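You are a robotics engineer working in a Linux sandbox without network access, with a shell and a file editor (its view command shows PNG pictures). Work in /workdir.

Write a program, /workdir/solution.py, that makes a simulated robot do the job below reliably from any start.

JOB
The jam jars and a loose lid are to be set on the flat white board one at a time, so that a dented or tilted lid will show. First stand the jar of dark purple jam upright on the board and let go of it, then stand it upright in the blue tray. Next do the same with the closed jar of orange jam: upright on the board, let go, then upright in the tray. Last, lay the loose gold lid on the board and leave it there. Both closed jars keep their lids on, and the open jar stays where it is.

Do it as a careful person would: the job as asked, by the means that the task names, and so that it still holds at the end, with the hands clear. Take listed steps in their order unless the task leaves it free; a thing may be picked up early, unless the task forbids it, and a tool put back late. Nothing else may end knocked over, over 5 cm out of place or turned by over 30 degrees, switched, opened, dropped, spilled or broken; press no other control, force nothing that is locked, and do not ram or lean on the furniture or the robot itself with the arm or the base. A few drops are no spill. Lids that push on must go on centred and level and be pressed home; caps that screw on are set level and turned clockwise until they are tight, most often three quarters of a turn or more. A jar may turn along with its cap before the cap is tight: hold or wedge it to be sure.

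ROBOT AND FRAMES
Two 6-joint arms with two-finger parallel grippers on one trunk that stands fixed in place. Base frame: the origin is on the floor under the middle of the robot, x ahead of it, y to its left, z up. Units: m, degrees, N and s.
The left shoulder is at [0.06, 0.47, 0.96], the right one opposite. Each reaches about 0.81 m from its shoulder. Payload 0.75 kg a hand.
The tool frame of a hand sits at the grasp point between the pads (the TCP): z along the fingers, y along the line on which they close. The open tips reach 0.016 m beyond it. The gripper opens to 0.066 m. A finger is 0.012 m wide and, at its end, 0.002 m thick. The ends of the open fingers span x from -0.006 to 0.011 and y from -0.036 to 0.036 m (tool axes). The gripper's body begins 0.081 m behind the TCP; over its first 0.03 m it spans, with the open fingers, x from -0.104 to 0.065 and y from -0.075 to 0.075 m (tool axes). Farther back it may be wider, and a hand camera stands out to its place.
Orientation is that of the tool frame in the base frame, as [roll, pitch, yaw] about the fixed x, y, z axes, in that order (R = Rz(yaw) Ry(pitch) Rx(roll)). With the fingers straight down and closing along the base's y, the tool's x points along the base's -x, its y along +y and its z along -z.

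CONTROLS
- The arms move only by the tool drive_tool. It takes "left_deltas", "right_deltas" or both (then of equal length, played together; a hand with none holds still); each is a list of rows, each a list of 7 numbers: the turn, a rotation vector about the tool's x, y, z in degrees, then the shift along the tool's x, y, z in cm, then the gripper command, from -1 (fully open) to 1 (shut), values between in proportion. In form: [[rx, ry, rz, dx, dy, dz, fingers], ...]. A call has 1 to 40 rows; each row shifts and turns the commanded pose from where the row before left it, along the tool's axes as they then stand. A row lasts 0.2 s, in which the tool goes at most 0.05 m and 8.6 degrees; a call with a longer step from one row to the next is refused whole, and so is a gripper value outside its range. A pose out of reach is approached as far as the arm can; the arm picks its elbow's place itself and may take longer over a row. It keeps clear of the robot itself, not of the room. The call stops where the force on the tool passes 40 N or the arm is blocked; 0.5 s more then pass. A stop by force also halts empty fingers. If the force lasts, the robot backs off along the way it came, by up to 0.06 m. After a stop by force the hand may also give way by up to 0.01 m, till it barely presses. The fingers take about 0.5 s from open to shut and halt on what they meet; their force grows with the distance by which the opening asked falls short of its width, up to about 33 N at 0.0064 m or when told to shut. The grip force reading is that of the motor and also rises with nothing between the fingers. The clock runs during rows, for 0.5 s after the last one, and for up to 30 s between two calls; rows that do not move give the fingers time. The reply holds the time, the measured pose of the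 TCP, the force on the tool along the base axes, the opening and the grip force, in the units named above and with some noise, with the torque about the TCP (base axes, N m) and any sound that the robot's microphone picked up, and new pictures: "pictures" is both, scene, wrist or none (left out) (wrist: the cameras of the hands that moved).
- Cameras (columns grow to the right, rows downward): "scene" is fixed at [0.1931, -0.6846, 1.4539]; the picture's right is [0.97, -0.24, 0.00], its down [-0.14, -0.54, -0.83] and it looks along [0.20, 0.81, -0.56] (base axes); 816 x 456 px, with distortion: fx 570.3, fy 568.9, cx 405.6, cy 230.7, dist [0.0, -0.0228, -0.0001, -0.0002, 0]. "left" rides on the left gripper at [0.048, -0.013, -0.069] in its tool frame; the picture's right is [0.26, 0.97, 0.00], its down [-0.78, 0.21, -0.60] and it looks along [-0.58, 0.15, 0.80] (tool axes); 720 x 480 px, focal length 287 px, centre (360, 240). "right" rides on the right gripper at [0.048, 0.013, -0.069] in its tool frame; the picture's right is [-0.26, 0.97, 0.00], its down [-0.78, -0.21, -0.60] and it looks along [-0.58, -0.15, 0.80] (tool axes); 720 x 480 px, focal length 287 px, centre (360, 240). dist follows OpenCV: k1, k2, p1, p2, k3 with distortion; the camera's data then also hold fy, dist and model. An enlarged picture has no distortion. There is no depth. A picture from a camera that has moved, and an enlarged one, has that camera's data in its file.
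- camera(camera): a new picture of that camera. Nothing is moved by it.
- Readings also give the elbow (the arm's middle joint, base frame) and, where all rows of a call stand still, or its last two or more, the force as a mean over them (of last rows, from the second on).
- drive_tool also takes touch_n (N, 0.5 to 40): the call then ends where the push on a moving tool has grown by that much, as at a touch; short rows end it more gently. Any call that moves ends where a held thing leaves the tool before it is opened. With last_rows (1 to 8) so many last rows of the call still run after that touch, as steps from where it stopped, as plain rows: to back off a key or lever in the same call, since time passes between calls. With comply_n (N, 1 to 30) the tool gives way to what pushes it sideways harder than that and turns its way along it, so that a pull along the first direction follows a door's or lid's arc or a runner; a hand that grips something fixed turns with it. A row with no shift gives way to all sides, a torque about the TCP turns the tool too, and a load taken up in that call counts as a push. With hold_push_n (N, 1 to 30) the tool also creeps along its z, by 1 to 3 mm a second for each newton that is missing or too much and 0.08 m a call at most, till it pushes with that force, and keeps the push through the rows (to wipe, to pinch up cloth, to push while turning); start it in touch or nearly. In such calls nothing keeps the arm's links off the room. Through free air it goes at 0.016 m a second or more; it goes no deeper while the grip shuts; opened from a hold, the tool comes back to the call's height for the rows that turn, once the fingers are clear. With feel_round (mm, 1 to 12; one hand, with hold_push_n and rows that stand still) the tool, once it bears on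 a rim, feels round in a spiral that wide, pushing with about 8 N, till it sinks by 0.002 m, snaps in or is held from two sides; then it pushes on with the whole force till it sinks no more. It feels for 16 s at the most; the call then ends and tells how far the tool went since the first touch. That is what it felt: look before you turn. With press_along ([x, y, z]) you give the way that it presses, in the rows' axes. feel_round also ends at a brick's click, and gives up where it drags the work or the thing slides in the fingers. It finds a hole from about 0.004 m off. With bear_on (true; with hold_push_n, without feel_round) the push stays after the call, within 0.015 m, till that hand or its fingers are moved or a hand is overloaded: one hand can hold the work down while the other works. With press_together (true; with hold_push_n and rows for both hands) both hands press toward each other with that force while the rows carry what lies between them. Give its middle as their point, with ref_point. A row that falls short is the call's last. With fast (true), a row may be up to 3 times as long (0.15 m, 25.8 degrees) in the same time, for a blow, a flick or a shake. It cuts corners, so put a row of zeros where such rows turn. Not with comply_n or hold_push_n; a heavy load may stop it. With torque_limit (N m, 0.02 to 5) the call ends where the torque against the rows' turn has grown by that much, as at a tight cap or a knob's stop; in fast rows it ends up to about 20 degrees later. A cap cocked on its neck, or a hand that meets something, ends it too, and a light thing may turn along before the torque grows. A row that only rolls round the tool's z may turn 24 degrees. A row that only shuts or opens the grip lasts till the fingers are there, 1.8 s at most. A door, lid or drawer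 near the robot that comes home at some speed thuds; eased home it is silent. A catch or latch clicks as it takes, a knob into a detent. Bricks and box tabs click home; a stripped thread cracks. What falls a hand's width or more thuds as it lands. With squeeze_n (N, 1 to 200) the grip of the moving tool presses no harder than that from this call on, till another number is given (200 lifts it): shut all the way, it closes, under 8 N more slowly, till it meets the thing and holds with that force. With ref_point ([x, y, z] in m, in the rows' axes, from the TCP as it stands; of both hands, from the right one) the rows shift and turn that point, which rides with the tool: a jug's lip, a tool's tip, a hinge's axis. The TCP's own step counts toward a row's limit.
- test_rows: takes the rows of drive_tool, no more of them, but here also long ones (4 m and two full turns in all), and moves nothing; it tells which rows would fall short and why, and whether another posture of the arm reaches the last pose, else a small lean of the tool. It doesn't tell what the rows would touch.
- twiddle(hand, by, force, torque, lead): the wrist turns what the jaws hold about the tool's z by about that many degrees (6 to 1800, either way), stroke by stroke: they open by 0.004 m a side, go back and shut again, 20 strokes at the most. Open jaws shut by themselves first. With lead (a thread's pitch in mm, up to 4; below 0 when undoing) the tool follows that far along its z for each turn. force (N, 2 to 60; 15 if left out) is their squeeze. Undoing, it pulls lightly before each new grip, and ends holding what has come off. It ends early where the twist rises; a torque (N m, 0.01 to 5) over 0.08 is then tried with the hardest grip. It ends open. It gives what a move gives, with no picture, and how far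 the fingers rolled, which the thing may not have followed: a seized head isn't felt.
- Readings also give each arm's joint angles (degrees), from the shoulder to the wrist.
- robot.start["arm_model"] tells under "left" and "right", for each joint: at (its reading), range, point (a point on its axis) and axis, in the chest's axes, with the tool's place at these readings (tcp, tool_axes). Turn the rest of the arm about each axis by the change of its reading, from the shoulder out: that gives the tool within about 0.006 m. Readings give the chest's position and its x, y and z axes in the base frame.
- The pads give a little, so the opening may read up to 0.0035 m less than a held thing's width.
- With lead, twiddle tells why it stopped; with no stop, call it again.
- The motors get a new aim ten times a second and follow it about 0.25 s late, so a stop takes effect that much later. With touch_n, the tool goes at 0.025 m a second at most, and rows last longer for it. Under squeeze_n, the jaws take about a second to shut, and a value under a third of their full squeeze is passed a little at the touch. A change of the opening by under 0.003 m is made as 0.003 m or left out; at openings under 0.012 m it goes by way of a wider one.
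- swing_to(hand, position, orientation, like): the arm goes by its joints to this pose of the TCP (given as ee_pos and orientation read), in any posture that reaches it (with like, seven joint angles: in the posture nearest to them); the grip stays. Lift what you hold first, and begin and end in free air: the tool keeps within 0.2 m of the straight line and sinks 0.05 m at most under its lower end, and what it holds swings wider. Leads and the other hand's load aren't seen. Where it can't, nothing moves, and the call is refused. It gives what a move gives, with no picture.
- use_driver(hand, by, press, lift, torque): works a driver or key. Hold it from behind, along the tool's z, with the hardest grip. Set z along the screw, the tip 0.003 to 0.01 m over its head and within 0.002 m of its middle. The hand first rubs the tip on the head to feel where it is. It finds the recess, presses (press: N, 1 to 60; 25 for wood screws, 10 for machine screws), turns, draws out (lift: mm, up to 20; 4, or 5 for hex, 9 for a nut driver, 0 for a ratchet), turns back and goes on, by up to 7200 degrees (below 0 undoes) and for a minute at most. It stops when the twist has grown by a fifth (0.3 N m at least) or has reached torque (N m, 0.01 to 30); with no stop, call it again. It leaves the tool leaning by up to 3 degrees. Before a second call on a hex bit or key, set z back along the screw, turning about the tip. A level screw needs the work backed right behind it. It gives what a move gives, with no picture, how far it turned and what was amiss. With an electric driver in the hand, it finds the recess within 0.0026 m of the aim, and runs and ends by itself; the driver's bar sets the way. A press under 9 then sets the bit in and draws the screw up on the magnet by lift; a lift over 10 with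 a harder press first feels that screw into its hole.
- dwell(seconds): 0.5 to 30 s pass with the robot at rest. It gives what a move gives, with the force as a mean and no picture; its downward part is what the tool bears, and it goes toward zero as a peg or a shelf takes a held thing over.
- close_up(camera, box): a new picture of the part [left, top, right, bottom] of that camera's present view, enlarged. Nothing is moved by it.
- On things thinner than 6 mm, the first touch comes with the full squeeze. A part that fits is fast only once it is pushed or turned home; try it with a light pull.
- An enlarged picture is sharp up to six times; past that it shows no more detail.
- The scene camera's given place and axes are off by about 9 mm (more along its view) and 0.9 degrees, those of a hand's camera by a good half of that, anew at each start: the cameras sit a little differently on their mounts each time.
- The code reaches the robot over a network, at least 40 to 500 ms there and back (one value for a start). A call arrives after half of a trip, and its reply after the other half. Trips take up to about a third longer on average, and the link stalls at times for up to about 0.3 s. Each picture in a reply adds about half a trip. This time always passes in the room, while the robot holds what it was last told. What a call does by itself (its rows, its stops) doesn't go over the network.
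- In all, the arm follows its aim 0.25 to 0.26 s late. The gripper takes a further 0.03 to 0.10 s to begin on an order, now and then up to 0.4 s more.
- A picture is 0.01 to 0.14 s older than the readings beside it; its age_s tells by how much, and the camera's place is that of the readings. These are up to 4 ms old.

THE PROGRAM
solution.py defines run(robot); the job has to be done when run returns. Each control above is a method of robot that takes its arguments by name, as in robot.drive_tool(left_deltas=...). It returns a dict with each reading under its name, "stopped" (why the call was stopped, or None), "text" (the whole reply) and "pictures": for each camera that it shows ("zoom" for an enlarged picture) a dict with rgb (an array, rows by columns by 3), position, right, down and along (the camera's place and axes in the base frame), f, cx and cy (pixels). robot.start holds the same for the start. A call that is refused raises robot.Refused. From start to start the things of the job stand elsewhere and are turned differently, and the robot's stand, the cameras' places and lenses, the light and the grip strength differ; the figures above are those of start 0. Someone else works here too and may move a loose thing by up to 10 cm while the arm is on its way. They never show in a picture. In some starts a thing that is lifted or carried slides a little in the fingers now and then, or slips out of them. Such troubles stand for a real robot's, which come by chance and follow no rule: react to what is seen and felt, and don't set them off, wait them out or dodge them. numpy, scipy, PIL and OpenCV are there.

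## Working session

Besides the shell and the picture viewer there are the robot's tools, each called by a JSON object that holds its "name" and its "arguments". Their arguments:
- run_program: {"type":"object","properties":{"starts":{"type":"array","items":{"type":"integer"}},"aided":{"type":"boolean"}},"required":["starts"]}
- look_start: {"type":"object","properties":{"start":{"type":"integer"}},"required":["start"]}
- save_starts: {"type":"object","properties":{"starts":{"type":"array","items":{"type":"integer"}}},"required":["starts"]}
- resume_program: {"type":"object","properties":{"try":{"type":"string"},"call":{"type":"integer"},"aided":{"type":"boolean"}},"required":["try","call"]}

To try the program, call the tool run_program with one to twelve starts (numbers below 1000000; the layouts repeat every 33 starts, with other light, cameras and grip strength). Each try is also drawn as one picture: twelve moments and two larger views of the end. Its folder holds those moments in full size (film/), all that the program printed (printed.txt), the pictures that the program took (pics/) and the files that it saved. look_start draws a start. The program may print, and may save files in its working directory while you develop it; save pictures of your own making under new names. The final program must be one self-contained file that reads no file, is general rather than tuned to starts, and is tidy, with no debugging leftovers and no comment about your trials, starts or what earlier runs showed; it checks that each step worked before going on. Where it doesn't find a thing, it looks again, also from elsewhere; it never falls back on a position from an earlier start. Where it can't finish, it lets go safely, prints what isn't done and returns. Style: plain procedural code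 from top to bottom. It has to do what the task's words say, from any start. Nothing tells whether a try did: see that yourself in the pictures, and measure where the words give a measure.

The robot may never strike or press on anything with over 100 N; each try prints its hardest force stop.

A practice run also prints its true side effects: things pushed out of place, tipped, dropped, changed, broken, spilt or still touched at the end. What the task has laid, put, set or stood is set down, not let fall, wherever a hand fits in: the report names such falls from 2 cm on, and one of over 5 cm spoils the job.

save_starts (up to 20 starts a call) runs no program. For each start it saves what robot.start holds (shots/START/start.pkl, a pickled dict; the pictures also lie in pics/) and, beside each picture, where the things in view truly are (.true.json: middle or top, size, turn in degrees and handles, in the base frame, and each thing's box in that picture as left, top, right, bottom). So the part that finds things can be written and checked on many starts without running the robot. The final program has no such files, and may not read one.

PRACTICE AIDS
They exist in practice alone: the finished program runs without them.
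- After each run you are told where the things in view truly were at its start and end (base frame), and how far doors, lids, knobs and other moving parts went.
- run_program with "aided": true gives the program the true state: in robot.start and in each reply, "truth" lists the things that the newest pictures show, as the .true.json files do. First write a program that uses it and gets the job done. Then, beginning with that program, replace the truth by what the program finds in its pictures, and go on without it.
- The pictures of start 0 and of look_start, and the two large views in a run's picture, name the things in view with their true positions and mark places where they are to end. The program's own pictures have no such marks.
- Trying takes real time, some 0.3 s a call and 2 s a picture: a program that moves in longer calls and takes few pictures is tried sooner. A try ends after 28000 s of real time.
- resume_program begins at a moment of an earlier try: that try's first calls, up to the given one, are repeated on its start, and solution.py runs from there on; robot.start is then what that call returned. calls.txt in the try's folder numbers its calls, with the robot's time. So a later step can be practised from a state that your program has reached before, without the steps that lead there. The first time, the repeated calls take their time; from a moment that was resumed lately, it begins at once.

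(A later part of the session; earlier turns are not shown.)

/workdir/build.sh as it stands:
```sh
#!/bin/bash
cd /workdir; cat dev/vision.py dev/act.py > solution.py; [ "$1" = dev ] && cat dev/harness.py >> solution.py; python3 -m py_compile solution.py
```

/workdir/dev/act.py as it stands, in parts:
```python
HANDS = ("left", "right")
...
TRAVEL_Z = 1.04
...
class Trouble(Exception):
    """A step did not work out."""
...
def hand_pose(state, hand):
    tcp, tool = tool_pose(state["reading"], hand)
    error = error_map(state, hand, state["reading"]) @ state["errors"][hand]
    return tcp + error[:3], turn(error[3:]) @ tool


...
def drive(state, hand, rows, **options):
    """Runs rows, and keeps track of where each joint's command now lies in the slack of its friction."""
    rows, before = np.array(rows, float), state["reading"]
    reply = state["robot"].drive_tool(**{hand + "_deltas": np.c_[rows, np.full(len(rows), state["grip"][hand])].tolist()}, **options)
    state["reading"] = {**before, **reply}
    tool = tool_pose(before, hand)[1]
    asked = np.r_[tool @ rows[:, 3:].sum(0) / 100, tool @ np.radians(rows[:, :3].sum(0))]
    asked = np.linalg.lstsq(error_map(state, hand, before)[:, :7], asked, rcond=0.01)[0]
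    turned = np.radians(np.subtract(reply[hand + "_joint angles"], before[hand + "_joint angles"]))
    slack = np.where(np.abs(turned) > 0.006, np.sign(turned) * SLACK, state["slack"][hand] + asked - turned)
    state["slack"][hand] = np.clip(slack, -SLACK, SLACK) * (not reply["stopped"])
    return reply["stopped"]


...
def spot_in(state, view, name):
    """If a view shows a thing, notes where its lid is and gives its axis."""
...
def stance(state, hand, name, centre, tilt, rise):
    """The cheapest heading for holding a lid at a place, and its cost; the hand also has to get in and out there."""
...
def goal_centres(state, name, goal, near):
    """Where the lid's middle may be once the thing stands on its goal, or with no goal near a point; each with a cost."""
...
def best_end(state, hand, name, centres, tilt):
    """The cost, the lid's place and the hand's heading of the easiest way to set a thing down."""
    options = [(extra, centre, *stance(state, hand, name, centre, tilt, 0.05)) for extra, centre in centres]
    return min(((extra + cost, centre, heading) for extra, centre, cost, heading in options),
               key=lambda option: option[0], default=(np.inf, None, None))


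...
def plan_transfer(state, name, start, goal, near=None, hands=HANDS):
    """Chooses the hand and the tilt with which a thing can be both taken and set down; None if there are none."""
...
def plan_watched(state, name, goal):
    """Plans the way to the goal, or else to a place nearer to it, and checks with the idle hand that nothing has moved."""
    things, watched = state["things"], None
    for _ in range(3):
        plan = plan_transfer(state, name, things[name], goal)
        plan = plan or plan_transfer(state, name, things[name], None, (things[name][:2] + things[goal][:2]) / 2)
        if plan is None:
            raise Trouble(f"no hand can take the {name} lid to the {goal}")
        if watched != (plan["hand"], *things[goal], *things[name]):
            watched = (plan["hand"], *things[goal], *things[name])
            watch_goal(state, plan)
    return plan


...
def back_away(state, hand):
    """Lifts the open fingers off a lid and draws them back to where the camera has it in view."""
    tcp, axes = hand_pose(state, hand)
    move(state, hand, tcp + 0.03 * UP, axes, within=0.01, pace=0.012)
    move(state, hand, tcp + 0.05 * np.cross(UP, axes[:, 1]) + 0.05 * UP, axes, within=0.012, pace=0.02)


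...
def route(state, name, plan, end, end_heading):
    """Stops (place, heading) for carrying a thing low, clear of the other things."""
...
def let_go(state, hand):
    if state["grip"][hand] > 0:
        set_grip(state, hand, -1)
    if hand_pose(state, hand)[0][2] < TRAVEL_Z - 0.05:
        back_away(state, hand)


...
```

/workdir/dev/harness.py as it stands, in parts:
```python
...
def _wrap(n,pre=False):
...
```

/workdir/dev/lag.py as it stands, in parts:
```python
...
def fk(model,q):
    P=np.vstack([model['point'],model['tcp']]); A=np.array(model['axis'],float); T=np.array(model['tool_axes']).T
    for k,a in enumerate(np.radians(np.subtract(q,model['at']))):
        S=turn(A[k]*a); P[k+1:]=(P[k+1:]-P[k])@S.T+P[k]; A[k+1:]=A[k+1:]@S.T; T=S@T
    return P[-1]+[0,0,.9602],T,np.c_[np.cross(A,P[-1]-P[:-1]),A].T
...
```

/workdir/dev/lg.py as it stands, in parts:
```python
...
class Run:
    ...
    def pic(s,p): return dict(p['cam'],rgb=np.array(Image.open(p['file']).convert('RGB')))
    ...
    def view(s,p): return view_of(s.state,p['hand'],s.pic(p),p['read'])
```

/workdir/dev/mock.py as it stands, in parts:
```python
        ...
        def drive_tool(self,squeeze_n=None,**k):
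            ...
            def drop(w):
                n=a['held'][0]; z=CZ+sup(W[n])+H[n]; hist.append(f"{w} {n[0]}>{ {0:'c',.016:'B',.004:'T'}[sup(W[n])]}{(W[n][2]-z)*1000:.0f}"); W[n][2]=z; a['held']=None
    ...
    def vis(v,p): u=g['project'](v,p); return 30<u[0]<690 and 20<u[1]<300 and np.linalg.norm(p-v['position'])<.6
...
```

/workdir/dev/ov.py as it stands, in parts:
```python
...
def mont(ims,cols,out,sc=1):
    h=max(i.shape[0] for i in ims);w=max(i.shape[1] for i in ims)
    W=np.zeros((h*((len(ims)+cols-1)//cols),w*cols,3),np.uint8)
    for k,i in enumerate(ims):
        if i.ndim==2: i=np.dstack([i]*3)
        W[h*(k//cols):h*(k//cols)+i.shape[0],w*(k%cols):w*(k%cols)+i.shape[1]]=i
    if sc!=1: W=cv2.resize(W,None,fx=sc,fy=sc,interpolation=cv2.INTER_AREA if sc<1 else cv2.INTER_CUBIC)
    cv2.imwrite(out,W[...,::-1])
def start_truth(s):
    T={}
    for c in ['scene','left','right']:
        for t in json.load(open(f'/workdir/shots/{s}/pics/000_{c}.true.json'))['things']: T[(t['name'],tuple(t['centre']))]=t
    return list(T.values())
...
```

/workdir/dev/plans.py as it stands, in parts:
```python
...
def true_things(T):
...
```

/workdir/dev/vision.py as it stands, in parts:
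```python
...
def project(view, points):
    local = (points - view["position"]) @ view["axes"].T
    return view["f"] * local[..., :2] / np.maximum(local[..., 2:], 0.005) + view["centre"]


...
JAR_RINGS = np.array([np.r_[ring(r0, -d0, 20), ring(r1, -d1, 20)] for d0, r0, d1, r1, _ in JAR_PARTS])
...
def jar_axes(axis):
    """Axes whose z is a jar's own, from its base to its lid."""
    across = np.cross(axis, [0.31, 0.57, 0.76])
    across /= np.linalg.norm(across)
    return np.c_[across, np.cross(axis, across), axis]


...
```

```bash
cd /workdir; cat dev/mock.py dev/plans.py dev/evalf.py dev/harness.py dev/lg.py dev/vis.py; ls runs
```

```text
"""logic test: ideal arms, truth vision. usage: mock.py layout[:event] ...  events: m<name> (moved at approach), s (slip), g<goal> (goal moved in carry)"""
import sys; sys.path.insert(0,'/workdir/dev')
from plans import true_things,start_truth,pickle,np,load_code
from lag import fk,JJ
from scipy.spatial.transform import Rotation
import time
def trial(s,ev='',seed=0,verbose=False):
    g=load_code(); rng=np.random.default_rng(seed); st0=pickle.load(open(f'/workdir/shots/{s}/start.pkl','rb')); W=true_things(start_truth(s)); W.setdefault('open',np.array([.6,-.25,.939])); turn=g['turn']; CZ=g['COUNTER_Z']; H=g['HEIGHT']
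    A={h:dict(q=np.array(st0[h+'_joint angles'],float),qc=np.array(st0[h+'_joint angles'],float),cmd=g['tool_pose'](st0,h),held=None,gap=.066,F=0) for h in g['HANDS']}; hist=[]; N=dict(calls=0,ev=[e for e in ev.split(',') if e],maxq=0,minbend=99,hits=set())
    sup=lambda p:g['support_height']({'things':W},p)
    def shift(n):
        for _ in range(300):
            a=rng.uniform(0,6.28); p=W[n].copy(); p[:2]+=rng.uniform(.05,.1)*np.array([np.cos(a),np.sin(a)])
            r={'board':.075,'tray':.15}.get(n,.04)
            if p[0]>.3 and all((g['inside'](W[o],g[o.upper()+'_SIZE'],p)<-r-.005) if o in('board','tray') else np.linalg.norm(W[o][:2]-p[:2])>r+.045 for o in W if o!=n):
                if n in H: p[2]=CZ+sup(p)+H[n]
                W[n]=p; hist.append(f'MOVED {n}'); return
    class R:
        start=st0
        class Refused(Exception): pass
        def drive_tool(self,squeeze_n=None,**k):
            (key,rows),=k.items(); h=key.split('_')[0]; a=A[h]; m=st0['arm_model'][h]; p,T=a['cmd']; N['calls']+=1; assert 1<=len(rows)<=40
            for r in np.array(rows):
                assert np.linalg.norm(r[:3])<=8.6 and np.linalg.norm(r[3:6])<=5,r
                p=p+T@r[3:6]/100; T=T@turn(np.radians(r[:3])); a['F']=0
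                def ik(q,want,T):
                    for it in range(4):
                        pc,Tc,J=fk(m,q); e=np.r_[want-pc,Rotation.from_matrix(T@Tc.T).as_rotvec()]; J=J[:,JJ]
                        q[JJ]+=np.degrees(np.linalg.solve(J.T@J+1e-5*np.eye(6),J.T@e))
                ik(a['qc'],p,T); b=np.degrees(g['SLACK'])*1.15; a['q']=np.clip(a['q'],a['qc']-b,a['qc']+b)
                if a['held']:
                    pc,Tc,_=fk(m,a['q']); n,loc=a['held']; c=pc+Tc@loc; low=CZ+sup(c)+H[n]-c[2]
                    if low>0: ik(a['q'],pc+[0,0,low],Tc); a['F']=5+500*low
                N['maxq']=max(N['maxq'],abs(a['q'][4]),abs(a['q'][6])); pc,Tc,_=fk(m,a['q'])
                if a['held']: W[a['held'][0]]=pc+Tc@a['held'][1]
                P=pc+g['GRIPPER']@Tc.T
                for n in g['JARS']:
                    d=P-W[n]
                    pen=np.maximum(np.linalg.norm(d[:,:2],axis=1)-np.where(d[:,2]>-.018,.03,.036),d[:,2]-.007)
                    if pen.min()<-0.001:
                        import traceback; fr=[f.name for f in traceback.extract_stack() if f.filename=='code'][1:-3]
                        N['hits'].add((n,len(hist),'>'.join(fr[1:]),round(-pen.min()*1000),tuple((g['GRIPPER'][pen.argmin()]*1000).round().astype(int).tolist())))
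                    if a['held'] and a['held'][0]!=n and np.linalg.norm((W[a['held'][0]]-W[n])[:2])<.066 and W[a['held'][0]][2]-H[a['held'][0]]<W[n][2]+.007: N['hits'].add('carried>'+n)
            a['cmd']=p,T
            def drop(w):
                n=a['held'][0]; z=CZ+sup(W[n])+H[n]; hist.append(f"{w} {n[0]}>{ {0:'c',.016:'B',.004:'T'}[sup(W[n])]}{(W[n][2]-z)*1000:.0f}"); W[n][2]=z; a['held']=None
            if r[6]>0 and a['gap']>.065:
                a['gap']=0
                for n in H:
                    loc=Tc.T@(W[n]-pc)
                    if np.linalg.norm(loc-[0,0,.006])<.012: a['held']=n,loc*[1,0,1]; a['gap']=.06; hist.append(h[0]); a['since']=N['calls']
            if r[6]<0:
                a['gap']=.066
                if a['held']: drop('put')
            for e in N['ev'][:1]:
                if e[0]=='m' and not a['held'] and np.linalg.norm(pc-W[e[1:]])<.12: shift(e[1:]); N['ev'].pop(0)
                if e[0]=='o' and pc[2]<1.0: shift(e[1:]); N['ev'].pop(0)
                if a['held'] and N['calls']-a['since']>=8:
                    if e[0]=='s' and a['held'][0]==e[1:]: drop('SLIP'); a['gap']=0; N['ev'].pop(0)
                    if e[0]=='g' and (e[1:]=='board')==(sum(x=='l' or x=='r' for x in hist)%2==1): shift(e[1:]); N['ev'].pop(0)
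            return {h+'_ee_pos':pc.tolist(),h+'_orientation':Rotation.from_matrix(Tc).as_euler('xyz',degrees=True).tolist(),h+'_joint angles':a['q'].tolist(),h+'_finger_gap':a['gap'],h+'_force':[0,0,a['F']],'stopped':None}
    def look(state,h):
        g['drive'](state,h,np.zeros((1,6))); p,T=g['hand_pose'](state,h); sg=-g['SIDE'][h]
        return dict(tcp=p,tool=T,position=p+T@[.048,.013*sg,-.069],axes=np.array([[-.26*sg,.97,0],[-.78,-.21*sg,-.6],[-.58,-.15*sg,.8]])@T.T,f=287,centre=np.array([360,240]))
    def vis(v,p): u=g['project'](v,p); return 30<u[0]<690 and 20<u[1]<300 and np.linalg.norm(p-v['position'])<.6
    def goal_in_view(state,v,goal):
        if not vis(v,np.r_[W[goal][:2],CZ]): return False
        if np.linalg.norm(W[goal]-state['things'][goal])>.008: state['things'][goal]=W[goal].copy()
        return True
    def survey(state): state['things'].update({k:v.copy() for k,v in W.items()}); g['park'](state)
    g.update(look=look,survey=survey,goal_in_view=goal_in_view,fit_lid=lambda *a:None,goldness=lambda *a:0,free_pixels=lambda *a:np.zeros(1),
      find_open_jar=lambda v,c:W['open'].copy() if vis(v,W['open']) else None,
      find_lids=lambda v:[dict(centre=W[n].copy(),axis=np.array([0,0,1.]),fit=1,seen=1,kind=n) for n in H if vis(v,W[n])],print=lambda t:hist.append('<'+t.replace('Trying again: ','')+'>'))
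    t=time.time(); g['run'](R())
    print(s,ev,' '.join(hist),'| calls',N['calls'],'maxq',round(N['maxq']),'HITS '+str(N['hits']) if N['hits'] else '',f'{time.time()-t:.0f}s')
if __name__=='__main__':
    for a in sys.argv[1:]:
        a=a.split(':')+['','0']; trial(int(a[0]),a[1],int(a[2] or 0))
import sys; sys.path.insert(0,'/workdir/dev')
from lg import *
def true_things(T):
    th={}
    jars=[t for t in T if 'jar' in t['name']]; lids=[t for t in T if t['name']=='lid']
    for t in T:
        if t['name'][:3]=='mel': th['board']=np.r_[t['centre'][:2],np.radians(t['yaw'])]
        if t['name'][:3]=='har': th['tray']=np.r_[t['centre'][:2],np.radians(t['yaw'])]
    for j in jars:
        closed=any(np.hypot(*np.subtract(l['centre'],j['centre'])[:2])<.01 and l['centre'][2]>.9 for l in lids)
        th['purple' if j['name'][:4]=='blue' else 'orange' if closed else 'open']=np.r_[j['centre'][:2],COUNTER_Z+JAR_LID_Z]
    for l in lids:
        if l['centre'][2]<.9: th['loose']=np.r_[l['centre'][:2],COUNTER_Z+.0075]
    return th
def desc(state,hand,name,c,heading,tilt):
    ax=hand_axes(heading,tilt); p=c-ax@grip_point(name,tilt); d,a=wrist_bend(hand,p,ax)
    return f"{stretch(hand,p+UP*.04,ax)*1000:.0f}/{np.degrees(d):.0f},{np.degrees(a):.0f}"
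if __name__=='__main__':
  import time; t0=time.time()
  for s in (map(int,sys.argv[1:]) if len(sys.argv)>1 else range(20)):
    st={'things':true_things(start_truth(s))}; out=[]
    for name,goal in [("purple","board"),("purple","tray"),("orange","board"),("orange","tray"),("loose","board")]:
        try:
            pl=plan_transfer(st,name,goal); h,t=pl['hand'],pl['tilt']
            _,end,cost,eh=min([(e,c,*stance(st,h,name,c,t,0.05)) for e,c in goal_centres(st,name,goal)],key=lambda o:o[0]+o[2])
            r=route(st,name,pl,st['things'][name],end,eh)
            out.append(f"{h[0]}{np.degrees(t):.0f} {desc(st,h,name,st['things'][name],pl['heading'],t)}>{desc(st,h,name,end,eh,t)} h{(r[0][0][2]-COUNTER_Z-HEIGHT[name])*1000:.0f}")
            st['things'][name]=end
        except Trouble as e: out.append('FAIL '+str(e)); break
    print(s,' | '.join(out))
  print(time.time()-t0)
import sys,time; sys.path.insert(0,'/workdir/dev')
from lg import *
if 'find_jar' not in C: exec(open('/workdir/dev/fallen.py').read(),C); globals().update({k:v for k,v in C.items() if not k.startswith('__')})
np.set_printoptions(linewidth=200,suppress=True,precision=2)
def drawjar(v,im,c,a,col):
    for k in (1,5):
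        for half in (slice(0,20),slice(20,40)):
            u=project(v,JAR_RINGS[k][half]@jar_axes(a).T+c); cv2.polylines(im,[np.int32(np.clip(u-.5,-2000,2000)*16)],True,col,1,cv2.LINE_AA,4)
def known_of(R,name):
    th=R.state['things']
    return [(LID_SHAPE*1.1 if n=='loose' else JAR_RINGS.reshape(-1,3))+th[n] for n in ('purple','orange','open','loose') if n!=name and n in th]
if __name__=='__main__':
  ims=[]
  for run,name,n0,n1,lid,mid in (('008_start16','orange',258,330,(.513,-.206,.875),(.482,-.169,.875)),('008_start18','purple',158,230,(.534,.228,.875),(.502,.192,.875))):
    R=Run(run); ax=np.subtract(lid,mid); ax/=np.linalg.norm(ax)
    for p in R.P:
        if n0<=p['n']<=n1:
            v=R.view(p); t=time.time(); F=find_jar(v,name,known_of(R,name)); im=R.pic(p)['rgb'].copy()
            if F:
                f=max(F,key=lambda f:f['score']); drawjar(v,im,f['centre'],f['axis'],(0,255,0))
                print(run[-2:],p['hand'][0],p['n'],'err',(f['centre']-lid)*1000,f"{np.degrees(np.arccos(f['axis']@ax)):.0f} sc {f['score']:.2f}",f['means'][1:],f['areas'][1:],f'{time.time()-t:.1f}s')
            else: print(run[-2:],p['hand'][0],p['n'],'-')
            u=project(v,np.array(lid)).astype(int); x0=np.clip(u[0]-120,0,480); y0=np.clip(u[1]-80,0,320); im=im[y0:y0+160,x0:x0+240].copy(); cv2.putText(im,f"{p['n']}",(2,155),0,.5,(0,255,0),1); ims.append(im)
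  mont(ims,6,'/workdir/m.png',1)


# ---- development harness ----
import pickle as _pk, time as _tm, traceback as _tb
_T=[];_L=[];_G={'t':0,'truth':None}
def _f(x):
    if isinstance(x,np.ndarray): return str(np.round(x,4).tolist()) if x.size<13 and x.ndim==1 else f'<{x.shape}>'
    if isinstance(x,(float,np.floating)): return f'{x:.4f}'
    if isinstance(x,dict): return '<view>' if 'colour' in x else '' if 'robot' in x else '{'+', '.join(f'{k}:{_f(v)}' for k,v in x.items() if k not in('points','good','shown','poses','origin'))+'}'
    if isinstance(x,(list,tuple)): return '('+', '.join(_f(v) for v in x[:12])+')'
    return str(x)
def _say(s): _T.append(f"{_G['t']:.1f} {s}")
def _truth():
    T=_G['truth']
    return ' ; '.join(f"{t['name'][:3]} {t['centre']} t{t.get('tilt')}" for t in T if t['name'][:3] in('blu','apr','lid','mel','har')) if T else ''
def _wrap(n,pre=False):
    g=globals();fn=g[n]
    def w(*a,**k):
        if pre: _say(f'>> {n} {_f(a)}')
        try: r=fn(*a,**k)
        except Exception as e: _say(f'!! {n} {e!r}'); raise
        _say(f"   {n} {_f(a) if not pre and n not in('adjust',) else ''} -> {_f(r)}")
        if n in('survey','grasp','deliver','lower','stands_on','recover','search'):
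            _say('   things '+_f(a[0]['things'])); _say('   TRUTH '+_truth())
        if n=='survey': _say('   calib '+str({h:(a[0]['errors'][h]*([57.3]*7+[1e3]*3+[57.3]*3)).round(1).tolist() for h in HANDS})); _G['errors0']={h:a[0]['errors'][h].copy() for h in HANDS}; _G['nsurvey']=len([e for e in _L if e[0]=='pic'])
        if a and isinstance(a[0],dict) and 'robot' in a[0]: _G['state']=a[0]
        return r
    g[n]=w
for _n in('transfer','survey','grasp','deliver','carry_to','lower','recover','search','watch_goal'): _wrap(_n,True)
for _n in('plan_transfer','nearest_lid','lid_in_hand','stands_on','goal_in_view','calibrate_mount','note_lids','in_place'): _wrap(_n)
class _R:
    def __init__(s,r): s.r=r; s.start=r.start; s.Refused=r.Refused; s.n=0
    def __getattr__(s,n):
        def c(**k):
            r=getattr(s.r,n)(**k); s.n+=1
            _G['t']=r.get('time_s',_G['t']); _G['truth']=r.get('truth',_G['truth'])
            if n=='drive_tool':
                h='left' if 'left_deltas' in k else 'right'; rows=np.array(k[h+'_deltas']); _G['read']={a:b for a,b in r.items() if a not in('pictures','text')}
                d=tool_pose(r,h)[1]@rows[:,3:6].sum(0)*10
                snd=[l for l in r['text'].split('\n') if 'sound' in l or 'hear' in l]
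                _say(f"      #{s.n} {h[0]} cmd {np.round(d,1).tolist()} g{rows[-1,6]:.0f} at {r[h+'_ee_pos']} F {r[h+'_force']} q {[round(r[h+'_joint angles'][j]) for j in(1,3,4,5)]} gap {r[h+'_finger_gap']} {r[h+'_grasp_force']} {r['stopped'] or ''} {snd or ''}")
                _L.append(('move',h,s.n,_G['read'],rows))
            if n=='camera':
                _say(f"      #{s.n} camera {k['camera']}"); st=_G.get('state')
                _L.append(('pic',k['camera'],s.n,{a:b for a,b in r['pictures'][k['camera']].items() if a!='rgb'},_G.get('read'),r.get('truth')))
            return r
        return c
_run=run
def run(robot):
    t0=_tm.process_time()
    try: _run(_R(robot))
    except Exception: _say(_tb.format_exc()); print(_tb.format_exc()[-600:])
    st=_G.get('state') or {}
    _say(f'cpu {_tm.process_time()-t0:.0f}')
    open('trace.txt','w').write('\n'.join(_T)+'\n')
    _pk.dump(dict(log=_L,errors0=_G.get('errors0'),nsurvey=_G.get('nsurvey'),state={k:v for k,v in st.items() if k not in('robot','reading')},truth=robot.start.get('truth')),open('log.pkl','wb'))
import sys; sys.path.insert(0,'/workdir/dev')
from ov import *
from PIL import Image
import os
def load_code():
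    g={}
    exec(compile(open('/workdir/dev/vision.py').read()+open('/workdir/dev/act.py').read(),'code','exec'),g)
    return g
C=load_code(); globals().update({k:v for k,v in C.items() if not k.startswith('__')})
class Run:
    def __init__(s,d):
        s.d=d if d.startswith('/') else '/workdir/runs/'+d
        D=pickle.load(open(s.d+'/log.pkl','rb')); s.log=D['log']; s.state=D['state']; s.T0=D['truth']; s.ns=D.get('nsurvey') or 8; s.start=int(d.split('start')[1])
        s.state.setdefault('arms',None); s.state['arms']=s.state['arms'] or pickle.load(open(f'/workdir/shots/{s.start%33}/start.pkl','rb'))['arm_model']; s.state['errors']=D.get('errors0') or dict.fromkeys(HANDS,np.zeros(13))
        fs=sorted((f for f in glob.glob(s.d+'/pics/*.png') if not os.path.basename(f).startswith('000')),key=lambda f:int(os.path.basename(f).split('_')[0]))
        P=[e for e in s.log if e[0]=='pic']
        assert len(P)==len(fs),(len(P),len(fs))
        s.P=[dict(n=e[2],hand=e[1],cam=e[3],read=e[4],truth=e[5],file=f) for e,f in zip(P,fs)]
    def pic(s,p): return dict(p['cam'],rgb=np.array(Image.open(p['file']).convert('RGB')))
    def get(s,n): return next(p for p in s.P if p['n']==n)
    def raw(s,p): return view_of(dict(s.state,errors=dict.fromkeys(HANDS,np.zeros(13))),p['hand'],s.pic(p),p['read'])
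    def view(s,p): return view_of(s.state,p['hand'],s.pic(p),p['read'])
import sys; sys.path.insert(0,'/workdir/dev')
from plans import *
import itertools
def mkview(h,p,T):
    sg=-SIDE[h]; A=np.array([[-.26*sg,.97,0],[-.78,-.21*sg,-.6],[-.58,-.15*sg,.8]]); u,_,vt=np.linalg.svd(A)
    v=dict(tcp=p,tool=T,position=p+T@[.048,.013*sg,-.069],axes=u@vt@T.T,f=287,centre=np.array([360,240]),gap=.066,colour=np.zeros((480,720,1)))
    return v
FREE={h:cv2.erode(free_pixels(mkview(h,np.zeros(3),np.eye(3))),np.ones((25,25),np.uint8),borderValue=0) for h in HANDS}
def seen(h,v,W,P,skip=None):
    u=project(v,P); ok=(u[:,0]>0)&(u[:,0]<719)&(u[:,1]>0)&(u[:,1]<479); ui=np.clip(u,0,[719,479]).astype(int); ok&=FREE[h][ui[:,1],ui[:,0]]>0
    for j in JARS:
        if j in W and j!=skip:
            for z in (.02,.045,.07,.09,.107):
                t=(COUNTER_Z+z-P[:,2])/(v['position'][2]-P[:,2]); Q=P+t[:,None]*(v['position']-P)
                ok&=~((t>0)&(np.linalg.norm(Q[:,:2]-W[j][:2],axis=1)<(.04 if z<.08 else .034)))
    return ok
def board_ok(h,v,W):
    c=placed(rectangle(BOARD_SIZE,.016),W['board']); P=(c[:,None]+np.linspace(.14,.86,5)[:,None]*(np.roll(c,-1,0)-c)[:,None]).reshape(-1,3)
    ok=seen(h,v,W,P).reshape(4,5).sum(1); return ok.min()>=3 and ok.sum()>=16
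def lid_ok(h,v,W,n): return seen(h,v,W,W[n]+ring(.03,0,8),n).all()
rng=np.random.default_rng(0); LAY=[]
for s in range(20):
    for k in range(5):
        W=true_things(start_truth(s)); d=rng.uniform(-.03,.03,2)*(k>0)
        for n in W: W[n][:2]+=d+rng.uniform(-.008,.008,2)*(k>0)
        W['board'][2]+=rng.uniform(0,3)*(k>1); LAY.append(W)
def cover(h,pose):
    v=mkview(h,*pose); return np.array([[board_ok(h,v,W)]+[lid_ok(h,v,W,n) for n in HEIGHT] for W in LAY])
if __name__=='__main__':
    for k in range(4): print(k,[(h[0],cover(h,overview(h,k)).sum(0).tolist(),round(stretch(h,*overview(h,k)),3)) for h in HANDS])
    base={h:cover(h,overview(h,0))|cover(h,overview(h,1)) for h in HANDS}; have=base['left']|base['right']; print('base',have.sum(0))
    C_={}
    for c in itertools.product((.19,.23,.27),(.04,.1,.16,.22),(1.1,1.15,1.19),(-45,-25,-5,15),(-16,-8,0,8)):
        x,y,z,hd,t=c; P={h:(np.array([x,y*SIDE[h],z]),hand_axes(np.radians(hd*SIDE[h]),np.radians(t))) for h in HANDS}
        if stretch('left',*P['left'])<.567: C_[c]={h:cover(h,P[h]) for h in HANDS}
    pickle.dump(C_,open('/tmp/cov.pkl','wb'))
    sc=lambda c:C_[c]['left'][:,0].sum()+C_[c]['right'][:,0].sum()
    for c in sorted(C_,key=lambda c:-sc(c))[:6]: print(c,C_[c]['left'].sum(0),C_[c]['right'].sum(0),(C_[c]['left']|C_[c]['right']).sum(0))
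    for it in range(3):
        c=max(C_,key=lambda c:(have|C_[c]['left']|C_[c]['right']).sum()+.01*sc(c)); have=have|C_[c]['left']|C_[c]['right']; print('add',c,have.sum(0))
002_start0
003_start1
003_start2
003_start3
003_start4
003_start5
003_start7
004_start1
005_start0
005_start1
005_start2
006_start0
006_start2
006_start5
007_start11
007_start12
007_start2
007_start3
007_start4
007_start6
007_start7
007_start9
008_start10
008_start13
008_start14
008_start15
008_start16
008_start18
008_start35
008_start5
008_start8
008_start9
009_start1
009_start18
009_start3
009_start4
009_start7
009_start9
```

```bash
cd /workdir; python3 - <<'E'
import re
p='dev/act.py'; s=open(p).read()
s=s.replace('''    reply = state["robot"].drive_tool(**{hand + "_deltas": np.c_[rows, np.full(len(rows), state["grip"][hand])].tolist()}, **options)
''','''    try:
        reply = state["robot"].drive_tool(**{hand + "_deltas": np.c_[rows, np.full(len(rows), state["grip"][hand])].tolist()}, **options)
    except state["robot"].Refused as refusal:
        raise Trouble(f"a move of the {hand} hand was refused: {refusal}")
''')
s=s.replace('''    if hand_pose(state, hand)[0][2] < TRAVEL_Z - 0.05:
        back_away(state, hand)
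''','''    for _ in range(3):
        try:
            if hand_pose(state, hand)[0][2] < TRAVEL_Z - 0.05:
                back_away(state, hand)
            return
        except Trouble as trouble:
            print(f"Trying again: {trouble}")
''')
open(p,'w').write(s)
p='dev/plans.py'; s=open(p).read()
s=s.replace("st={'things':true_things(start_truth(s))}","st={'things':true_things(start_truth(s)),'setbacks':dict.fromkeys(HANDS,0)}")
s=s.replace("pl=plan_transfer(st,name,goal); h,t","pl=plan_transfer(st,name,st['things'][name],goal); h,t")
s=s.replace("_,end,cost,eh=min([(e,c,*stance(st,h,name,c,t,0.05)) for e,c in goal_centres(st,name,goal)],key=lambda o:o[0]+o[2])","cost,end,eh=best_end(st,h,name,goal_centres(st,name,goal,None),t)")
s=s.replace("route(st,name,pl,st['things'][name],end,eh)","route(st,name,pl,end,eh)")
open(p,'w').write(s)
p='dev/harness.py'; s=open(p).read()
s=s.replace("'recover','search','watch_goal'): _wrap(_n,True)","'recover','search','watch_goal','grasp_fallen','swing_upright','let_go'): _wrap(_n,True)")
s=s.replace("'note_lids','in_place')","'note_lids','in_place','plan_righting','spot_in','find_jar','fit_jar')")
open(p,'w').write(s)
E
python3 dev/plans.py
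```

```text
0 l28 332/32,-0>486/40,0 h30 | l32 471/36,-0>507/38,0 h54 | r40 446/23,-0>516/32,0 h54 | l40 441/25,-0>508/30,0 h54 | r28 338/18,-0>531/38,0 h30
1 l28 353/32,0>451/38,0 h30 | l44 391/16,0>520/27,-0 h54 | r44 371/13,-0>513/27,0 h30 | l52 367/5,14>514/17,0 h54 | r28 338/18,-0>542/40,0 h30
2 l28 408/34,0>491/41,-0 h30 | l52 408/8,13>526/18,0 h54 | r56 389/-2,14>535/16,-0 h30 | r64 519/4,15>543/7,-14 h54 | r44 324/-3,-12>550/25,0 h30
3 l28 348/32,0>444/38,-0 h30 | l44 384/16,-0>517/27,-0 h54 | r44 403/15,-0>518/28,0 h30 | l52 360/5,14>520/18,0 h54 | r32 323/12,-0>533/35,0 h30
4 l28 361/32,0>403/36,0 h30 | l40 358/20,-0>501/29,0 h54 | r56 469/6,-14>522/14,-0 h30 | l48 333/10,14>516/22,12 h54 | l40 549/28,-0>321/5,11 h30
5 l32 396/29,-0>493/37,0 h30 | l40 463/27,-0>509/30,-0 h54 | r28 375/33,-0>462/39,0 h30 | r44 402/17,0>516/26,-0 h54 | r28 274/14,0>426/27,0 h30
6 l28 485/39,-0>447/38,-0 h30 | l44 387/16,-0>520/27,0 h54 | l52 497/14,-0>363/5,14 h30 | l52 363/5,14>514/17,12 h54 | r40 365/6,10>546/29,0 h30
7 l28 395/33,0>402/36,-0 h30 | l28 402/36,-0>503/41,-0 h54 | r56 428/2,-14>519/14,0 h30 | l44 342/14,0>516/27,11 h54 | l40 549/28,-0>320/5,11 h30
8 l28 387/33,0>490/41,-0 h30 | l32 474/36,-0>493/36,-0 h54 | r28 364/32,-0>475/40,0 h30 | r44 415/18,0>511/26,-0 h54 | r28 274/14,0>440/28,0 h30
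9 l28 346/32,0>460/39,0 h30 | l44 400/17,0>517/27,-0 h54 | r40 399/20,-0>502/30,-0 h30 | l44 400/17,0>514/26,-0 h54 | r32 326/13,-9>502/31,0 h30
10 l28 383/33,-0>443/38,-0 h30 | l40 398/22,-0>509/30,-0 h54 | r36 376/24,0>507/35,-0 h30 | r44 477/23,-0>506/25,0 h54 | r28 302/16,-0>506/35,-0 h30
11 l28 368/33,0>477/40,0 h30 | l48 403/12,-0>512/21,0 h54 | l48 494/19,-0>403/12,-0 h30 | l48 403/12,-0>518/22,0 h54 | r44 352/-1,-12>559/27,0 h30
12 l28 354/32,-0>394/36,-0 h30 | l44 334/14,0>514/26,0 h54 | l32 484/35,-0>379/31,0 h30 | l44 334/14,0>508/26,11 h54 | l40 549/28,-0>311/4,11 h30
13 l28 315/32,-0>437/37,-0 h30 | l32 422/33,-0>509/38,0 h54 | r44 400/15,0>515/27,0 h30 | l44 377/16,-0>511/26,11 h54 | r32 354/14,-0>530/34,0 h30
14 l28 415/34,-0>420/37,0 h30 | l36 390/27,0>501/33,-0 h54 | l48 493/18,0>350/10,13 h30 | l52 336/4,14>523/19,12 h54 | r36 342/9,-10>541/32,-0 h30
15 l28 291/33,0>421/37,-0 h30 | l36 391/27,-0>504/34,0 h54 | l36 490/32,-0>391/27,-0 h30 | l44 361/15,-0>522/27,0 h54 | r32 323/13,9>530/34,-0 h30
16 l40 358/18,0>503/30,0 h30 | l56 453/6,14>525/13,0 h54 | r32 429/31,-0>509/39,-0 h30 | l48 474/18,0>507/21,-0 h54 | r28 353/19,-0>492/34,-0 h30
17 l28 349/32,-0>462/39,0 h30 | l28 462/39,0>503/41,0 h54 | r36 419/26,0>508/35,0 h30 | l44 402/17,-0>520/27,11 h54 | r28 338/18,-0>507/35,0 h30
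18 l28 431/35,-0>451/38,-0 h30 | l48 381/11,13>520/22,0 h54 | r56 404/-0,14>512/12,0 h30 | r60 505/7,14>539/10,-0 h54 | r36 351/10,9>553/34,0 h30
19 l28 440/36,-0>433/37,-0 h30 | l40 387/22,-0>516/31,0 h54 | r44 405/15,0>512/27,-0 h30 | l40 387/22,-0>516/31,0 h54 | r32 354/14,-0>527/34,-0 h30
16.31053137779236
```

```bash
cd /workdir; python3 - <<'E'
p='dev/mock.py'; s=open(p).read()
s=s.replace("    def shift(n):",'''    AX={n:np.array([0,0,1.]) for n in (*H,'open')}
    def tip(n):
        base=W[n].copy()
        for it in range(3000):
            a=rng.uniform(0,6.28); ax=g['level'](a); mid=base+np.r_[rng.normal(0,.015+it*2e-5,2),0]+.05*ax
            P=mid+np.linspace(-.05,.05,7)[:,None]*ax; side=np.cross([0,0,1],ax); Q=np.r_[P+.03*side,P-.03*side,P]
            it_=g['inside'](W['tray'],g['TRAY_SIZE'],Q); ob=g['inside'](W['board'],g['BOARD_SIZE'],P)
            if mid[0]<.3 or (it_.min()<.004 and it_.max()>0): continue
            if ob.max()>-.02 and ob[2:5].min()<.005: continue
            if any(np.linalg.norm((Q-W[o])[:,:2],axis=1).min()<.04 for o in W if o!=n and o not in('board','tray')): continue
            W[n]=mid+.047*ax; W[n][2]=CZ+sup(mid)+.036; AX[n]=ax; hist.append(f'TIP{np.round(W[n][:2],2).tolist()}@{np.degrees(a):.0f}'); return
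    def shift(n):''')
s=s.replace("if a['held']:\n                    pc,Tc,_=fk(m,a['q']); n,loc","if a['held'] and squeeze_n and squeeze_n<10: AX[a['held'][0]]=np.array([0,0,1.])\n                if a['held'] and AX[a['held'][0]][2]>.9:\n                    pc,Tc,_=fk(m,a['q']); n,loc")
s=s.replace("d=P-W[n]\n","d=(P-W[n])@g['jar_axes'](AX[n])\n                    if AX[n][2]<.9 and a['held']: continue\n")
s=s.replace("np.where(d[:,2]>-.018,.03,.036),d[:,2]-.007)","np.where(d[:,2]>-.018,.03,.036),np.abs(d[:,2]+.0465)-.0535)")
s=s.replace("                    if e[0]=='g' and","                    if e[0]=='t' and a['held'][0]==e[1:] and N['calls']-a['since']>=8+seed%12 and len([x for x in hist if x in 'lr'])>=(1,2)[seed%2]+2*(e[1]=='o'): drop('SLIP'); tip(e[1:]); a['gap']=0; N['ev'].pop(0)\n                    if e[0]=='g' and")
s=s.replace("find_lids=lambda v:[dict(centre=W[n].copy(),axis=np.array([0,0,1.]),fit=1,seen=1,kind=n) for n in H if vis(v,W[n])],",
"""find_lids=lambda v:[dict(centre=W[n].copy(),axis=np.array([0,0,1.]),fit=1,seen=1,kind=n) for n in H if vis(v,W[n]) and AX[n][2]>.9],
      evidence_for=lambda st,v,n:n, fit_jar=lambda v,n,c,ax:jar(v,n) if np.linalg.norm(c-W[n])<.03 else None, find_jar=jar,""")
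s=s.replace("    def survey(state)","""    def jar(v,n):
        sg=W[n]-v['position']; sg/=np.linalg.norm(sg)
        return dict(centre=W[n].copy(),axis=AX[n].copy(),jam=1,score=1) if vis(v,W[n]) and sg@AX[n]<.45 else None
    def survey(state)""")
open(p,'w').write(s)
E
(python3 dev/mock.py 0 2 16:tpurple:1 16:torange:2 3:tpurple:3 4:torange:4 5:tpurple:5 6:torange:6 > /tmp/a1.txt 2>&1 & python3 dev/mock.py 7:tpurple:7 8:torange:8 9:tpurple:10 10:torange:11 11:tpurple:12 12:torange:13 13:tpurple:14 14:torange:15 >/tmp/a2.txt 2>&1; wait); cat /tmp/a1.txt /tmp/a2.txt
```

```text
0  l put p>B0 l put p>T0 r put o>B-0 l put o>T0 r put l>B0 <Done.> | calls 248 maxq 57  3s
2  l put p>B-0 l put p>T0 r put o>B-0 r put o>T-0 r put l>B0 <Done.> | calls 257 maxq 122  3s
16 tpurple l put p>B0 l SLIP p>c61 TIP[0.52, -0.05]@298 <the purple lid slipped out of the fingers> <no hand can reach the lid of the fallen purple jar> <no hand can reach the lid of the fallen purple jar> <no hand can reach the lid of the fallen purple jar> <no hand can reach the lid of the fallen purple jar> <no hand can reach the lid of the fallen purple jar> <no hand can reach the lid of the fallen purple jar> <no hand can reach the lid of the fallen purple jar> <no hand can reach the lid of the fallen purple jar> <Stopped: the purple lid could not be brought to the tray> <Not done: [('purple', 'tray'), ('orange', 'board'), ('orange', 'tray'), ('loose', 'board')]> | calls 101 maxq 78  5s
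16 torange l put p>B0 l put p>T-0 r SLIP o>B14 TIP[0.4, 0.04]@94 <the right hand lost what it held> l put o>B0 l put o>T-0 r put l>B0 <Done.> | calls 299 maxq 78  4s
3 tpurple l put p>B0 l SLIP p>c54 TIP[0.53, 0.18]@41 <the left hand lost what it held> l put p>c0 l put p>T0 r put o>B-0 l put o>T0 r put l>B0 <Done.> | calls 333 maxq 85  4s
4 torange l put p>B-0 l put p>T0 r SLIP o>c30 TIP[0.51, 0.05]@339 <the orange lid slipped out of the fingers> <the fallen orange jar is not where it was> <the fallen orange jar is not where it was> <the fallen orange jar is not where it was> <the fallen orange jar is not where it was> <the fallen orange jar is not where it was> <the fallen orange jar is not where it was> <the fallen orange jar is not where it was> <the fallen orange jar is not where it was> <Stopped: the orange lid could not be brought to the board> <Not done: [('orange', 'board'), ('orange', 'tray'), ('loose', 'board')]> | calls 258 maxq 97  5s
5 tpurple l put p>B0 l SLIP p>T50 TIP[0.53, 0.02]@360 <the left hand lost what it held> <the fallen purple jar is not where it was> <the fallen purple jar is not where it was> <the fallen purple jar is not where it was> <the fallen purple jar is not where it was> <the fallen purple jar is not where it was> <the fallen purple jar is not where it was> <the fallen purple jar is not where it was> <the fallen purple jar is not where it was> <Stopped: the purple lid could not be brought to the tray> <Not done: [('purple', 'tray'), ('orange', 'board'), ('orange', 'tray'), ('loose', 'board')]> | calls 523 maxq 75  7s
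6 torange l put p>B0 l put p>T0 l SLIP o>B14 TIP[0.31, 0.15]@135 <the left hand lost what it held> l put o>B0 l put o>T0 r put l>B0 <Done.> | calls 285 maxq 90  4s
7 tpurple l put p>B0 l SLIP p>c54 TIP[0.48, 0.29]@81 <the purple lid slipped out of the fingers> l put p>c0 l put p>T-0 r put o>B0 l put o>T0 l put l>B-0 <Done.> | calls 366 maxq 134  4s
8 torange l put p>B0 l put p>T0 r SLIP o>B9 TIP[0.35, 0.07]@66 <the orange lid slipped out of the fingers> l put o>B-0 r put o>T-0 r put l>B0 <Done.> | calls 280 maxq 77  4s
9 tpurple l SLIP p>B14 TIP[0.42, 0.02]@344 <the purple lid slipped out of the fingers> l put p>B0 l put p>T0 r put o>B-0 l put o>T-0 r put l>B0 <Done.> | calls 279 maxq 59  4s
10 torange l put p>B-0 l put p>T0 r put o>B-0 r SLIP o>T50 TIP[0.6, 0.03]@46 <the right hand lost what it held> <no hand can reach the lid of the fallen orange jar> <no hand can reach the lid of the fallen orange jar> <no hand can reach the lid of the fallen orange jar> <no hand can reach the lid of the fallen orange jar> <no hand can reach the lid of the fallen orange jar> <no hand can reach the lid of the fallen orange jar> <no hand can reach the lid of the fallen orange jar> <no hand can reach the lid of the fallen orange jar> <Stopped: the orange lid could not be brought to the tray> <Not done: [('orange', 'tray'), ('loose', 'board')]> | calls 202 maxq 59  6s
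11 tpurple l SLIP p>c30 TIP[0.44, 0.32]@90 <the left hand lost what it held> l put p>c0 l put p>B0 l put p>T0 l put o>B0 l put o>T0 r put l>B-0 <Done.> | calls 328 maxq 110  4s
12 torange l put p>B-0 l put p>T0 l put o>B0 l SLIP o>c54 TIP[0.34, 0.18]@147 <the orange lid slipped out of the fingers> l put o>B-0 l put o>T-0 l put l>B-0 <Done.> | calls 360 maxq 88  5s
13 tpurple l SLIP p>B14 TIP[0.36, 0.05]@299 <the left hand lost what it held> l put p>B0 l put p>T-0 r put o>B0 l put o>T0 r put l>B0 <Done.> | calls 295 maxq 60  4s
14 torange l put p>B0 l put p>T0 l put o>B-0 l SLIP o>c54 TIP[0.42, -0.01]@249 <the left hand lost what it held> r put o>c-0 l put o>T-0 r put l>B0 <Done.> | calls 357 maxq 94  5s
```

```bash
cd /workdir; cat > dev/evalf.py <<'E'
import sys,time; sys.path.insert(0,'/workdir/dev')
from lg import *
np.set_printoptions(linewidth=200,suppress=True,precision=1)
def drawjar(v,im,c,a,col):
    for k in (1,5):
        for half in (slice(0,20),slice(20,40)):
            u=project(v,JAR_RINGS[k][half]@jar_axes(a).T+c); cv2.polylines(im,[np.int32(np.clip(u-.5,-2000,2000)*16)],True,col,1,cv2.LINE_AA,4)
if __name__=='__main__':
  ims=[]
  for run,name,n0,n1,lid,mid in (('008_start16','orange',258,330,(.513,-.206,.875),(.482,-.169,.875)),('008_start18','purple',158,230,(.534,.228,.875),(.502,.192,.875))):
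    R=Run(run); ax=np.subtract(lid,mid); ax/=np.linalg.norm(ax)
    for p in R.P:
        if n0<=p['n']<=n1:
            v=R.view(p); t=time.time(); st={'things':dict(R.state['things'])}; a=spot_in(st,v,name); im=R.pic(p)['rgb'].copy()
            sg=np.array(lid)-v['position']; sg/=np.linalg.norm(sg)
            if a is not None:
                c=st['things'][name]; drawjar(v,im,c,a,(0,255,0))
                print(run[-2:],p['hand'][0],p['n'],f'{sg@ax:.2f} err',(c-lid)*1000,f"{np.degrees(np.arccos(a@ax)):.0f}",f'{time.time()-t:.1f}s')
            else: print(run[-2:],p['hand'][0],p['n'],f'{sg@ax:.2f} -')
            u=project(v,np.array(lid)).astype(int); x0=np.clip(u[0]-120,0,480); y0=np.clip(u[1]-80,0,320); im=im[y0:y0+160,x0:x0+240].copy(); cv2.putText(im,f"{p['n']}",(2,155),0,.5,(0,255,0),1); ims.append(im)
  mont(ims,6,'/workdir/m.png',1)
E
python3 dev/evalf.py
```

```text
16 r 259 0.50 err [  1.1 -11.8  -8.1] 2 1.4s
16 l 261 0.87 -
16 r 265 0.22 err [-5.3 -4.9 -3.5] 3 0.6s
16 l 270 0.86 -
16 r 276 0.28 err [-7.  -7.2 -1.8] 2 0.7s
16 l 282 0.90 -
16 r 288 0.46 -
16 l 294 0.78 -
16 r 297 0.24 err [-6.3 -6.7 -0.2] 7 0.6s
16 l 299 0.83 -
16 r 303 0.61 -
16 l 308 0.78 -
16 r 312 0.33 err [-4.5 -8.  -4.7] 6 2.3s
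16 l 316 0.82 -
16 r 318 0.25 err [-4.9 -4.8 -1.5] 4 0.6s
16 l 320 0.82 -
16 r 325 0.22 err [ -9.6 -12.    3.6] 13 0.7s
16 l 330 0.85 -
18 l 159 0.73 -
18 r 161 0.86 -
18 l 168 0.33 err [-8.2  7.4  7.6] 11 0.6s
18 r 174 0.87 -
18 l 180 0.41 err [-4.3  5.1  4.6] 8 0.9s
18 r 186 0.91 -
18 l 191 0.51 err [ 1.2  2.9 -3.7] 3 1.0s
18 r 196 0.81 -
18 l 199 0.33 err [-12.1   5.   11.7] 10 0.7s
18 r 201 0.84 -
18 l 205 0.67 err [ 2.2  4.  -4.7] 1 0.8s
18 r 211 0.82 -
18 l 216 0.40 -
18 r 221 0.84 -
18 r 223 0.84 -
18 l 225 0.33 err [-14.3   8.6  16.1] 15 0.7s
18 l 229 0.33 err [-7.8  6.8  8.5] 11 0.9s
```

View /workdir/m.png

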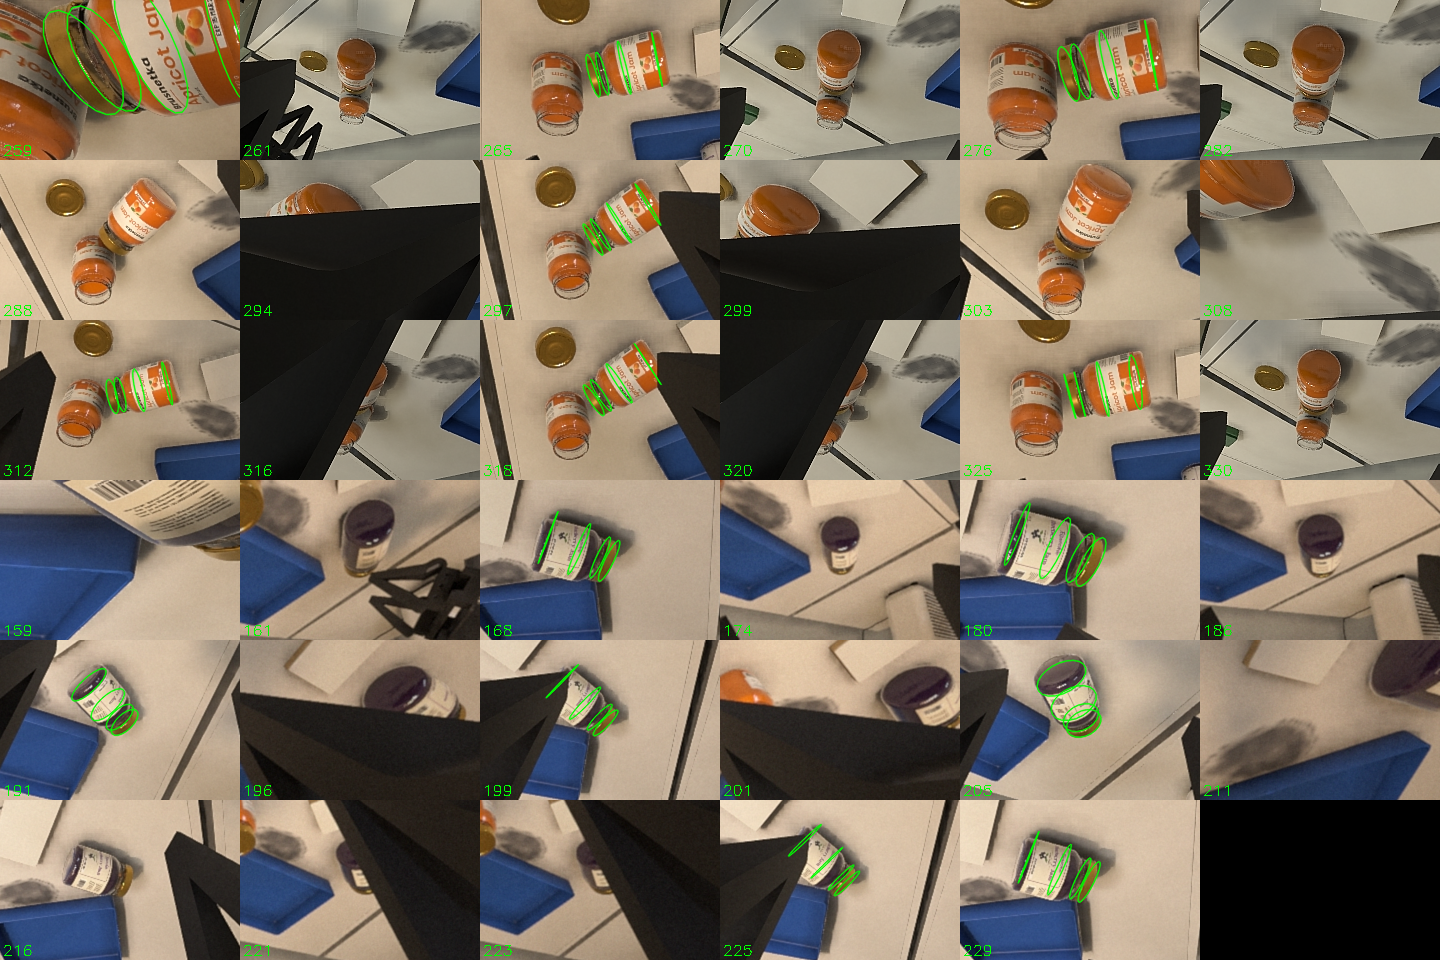

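```bash
cd /workdir; ./build.sh dev
```

```text
(no output)
```

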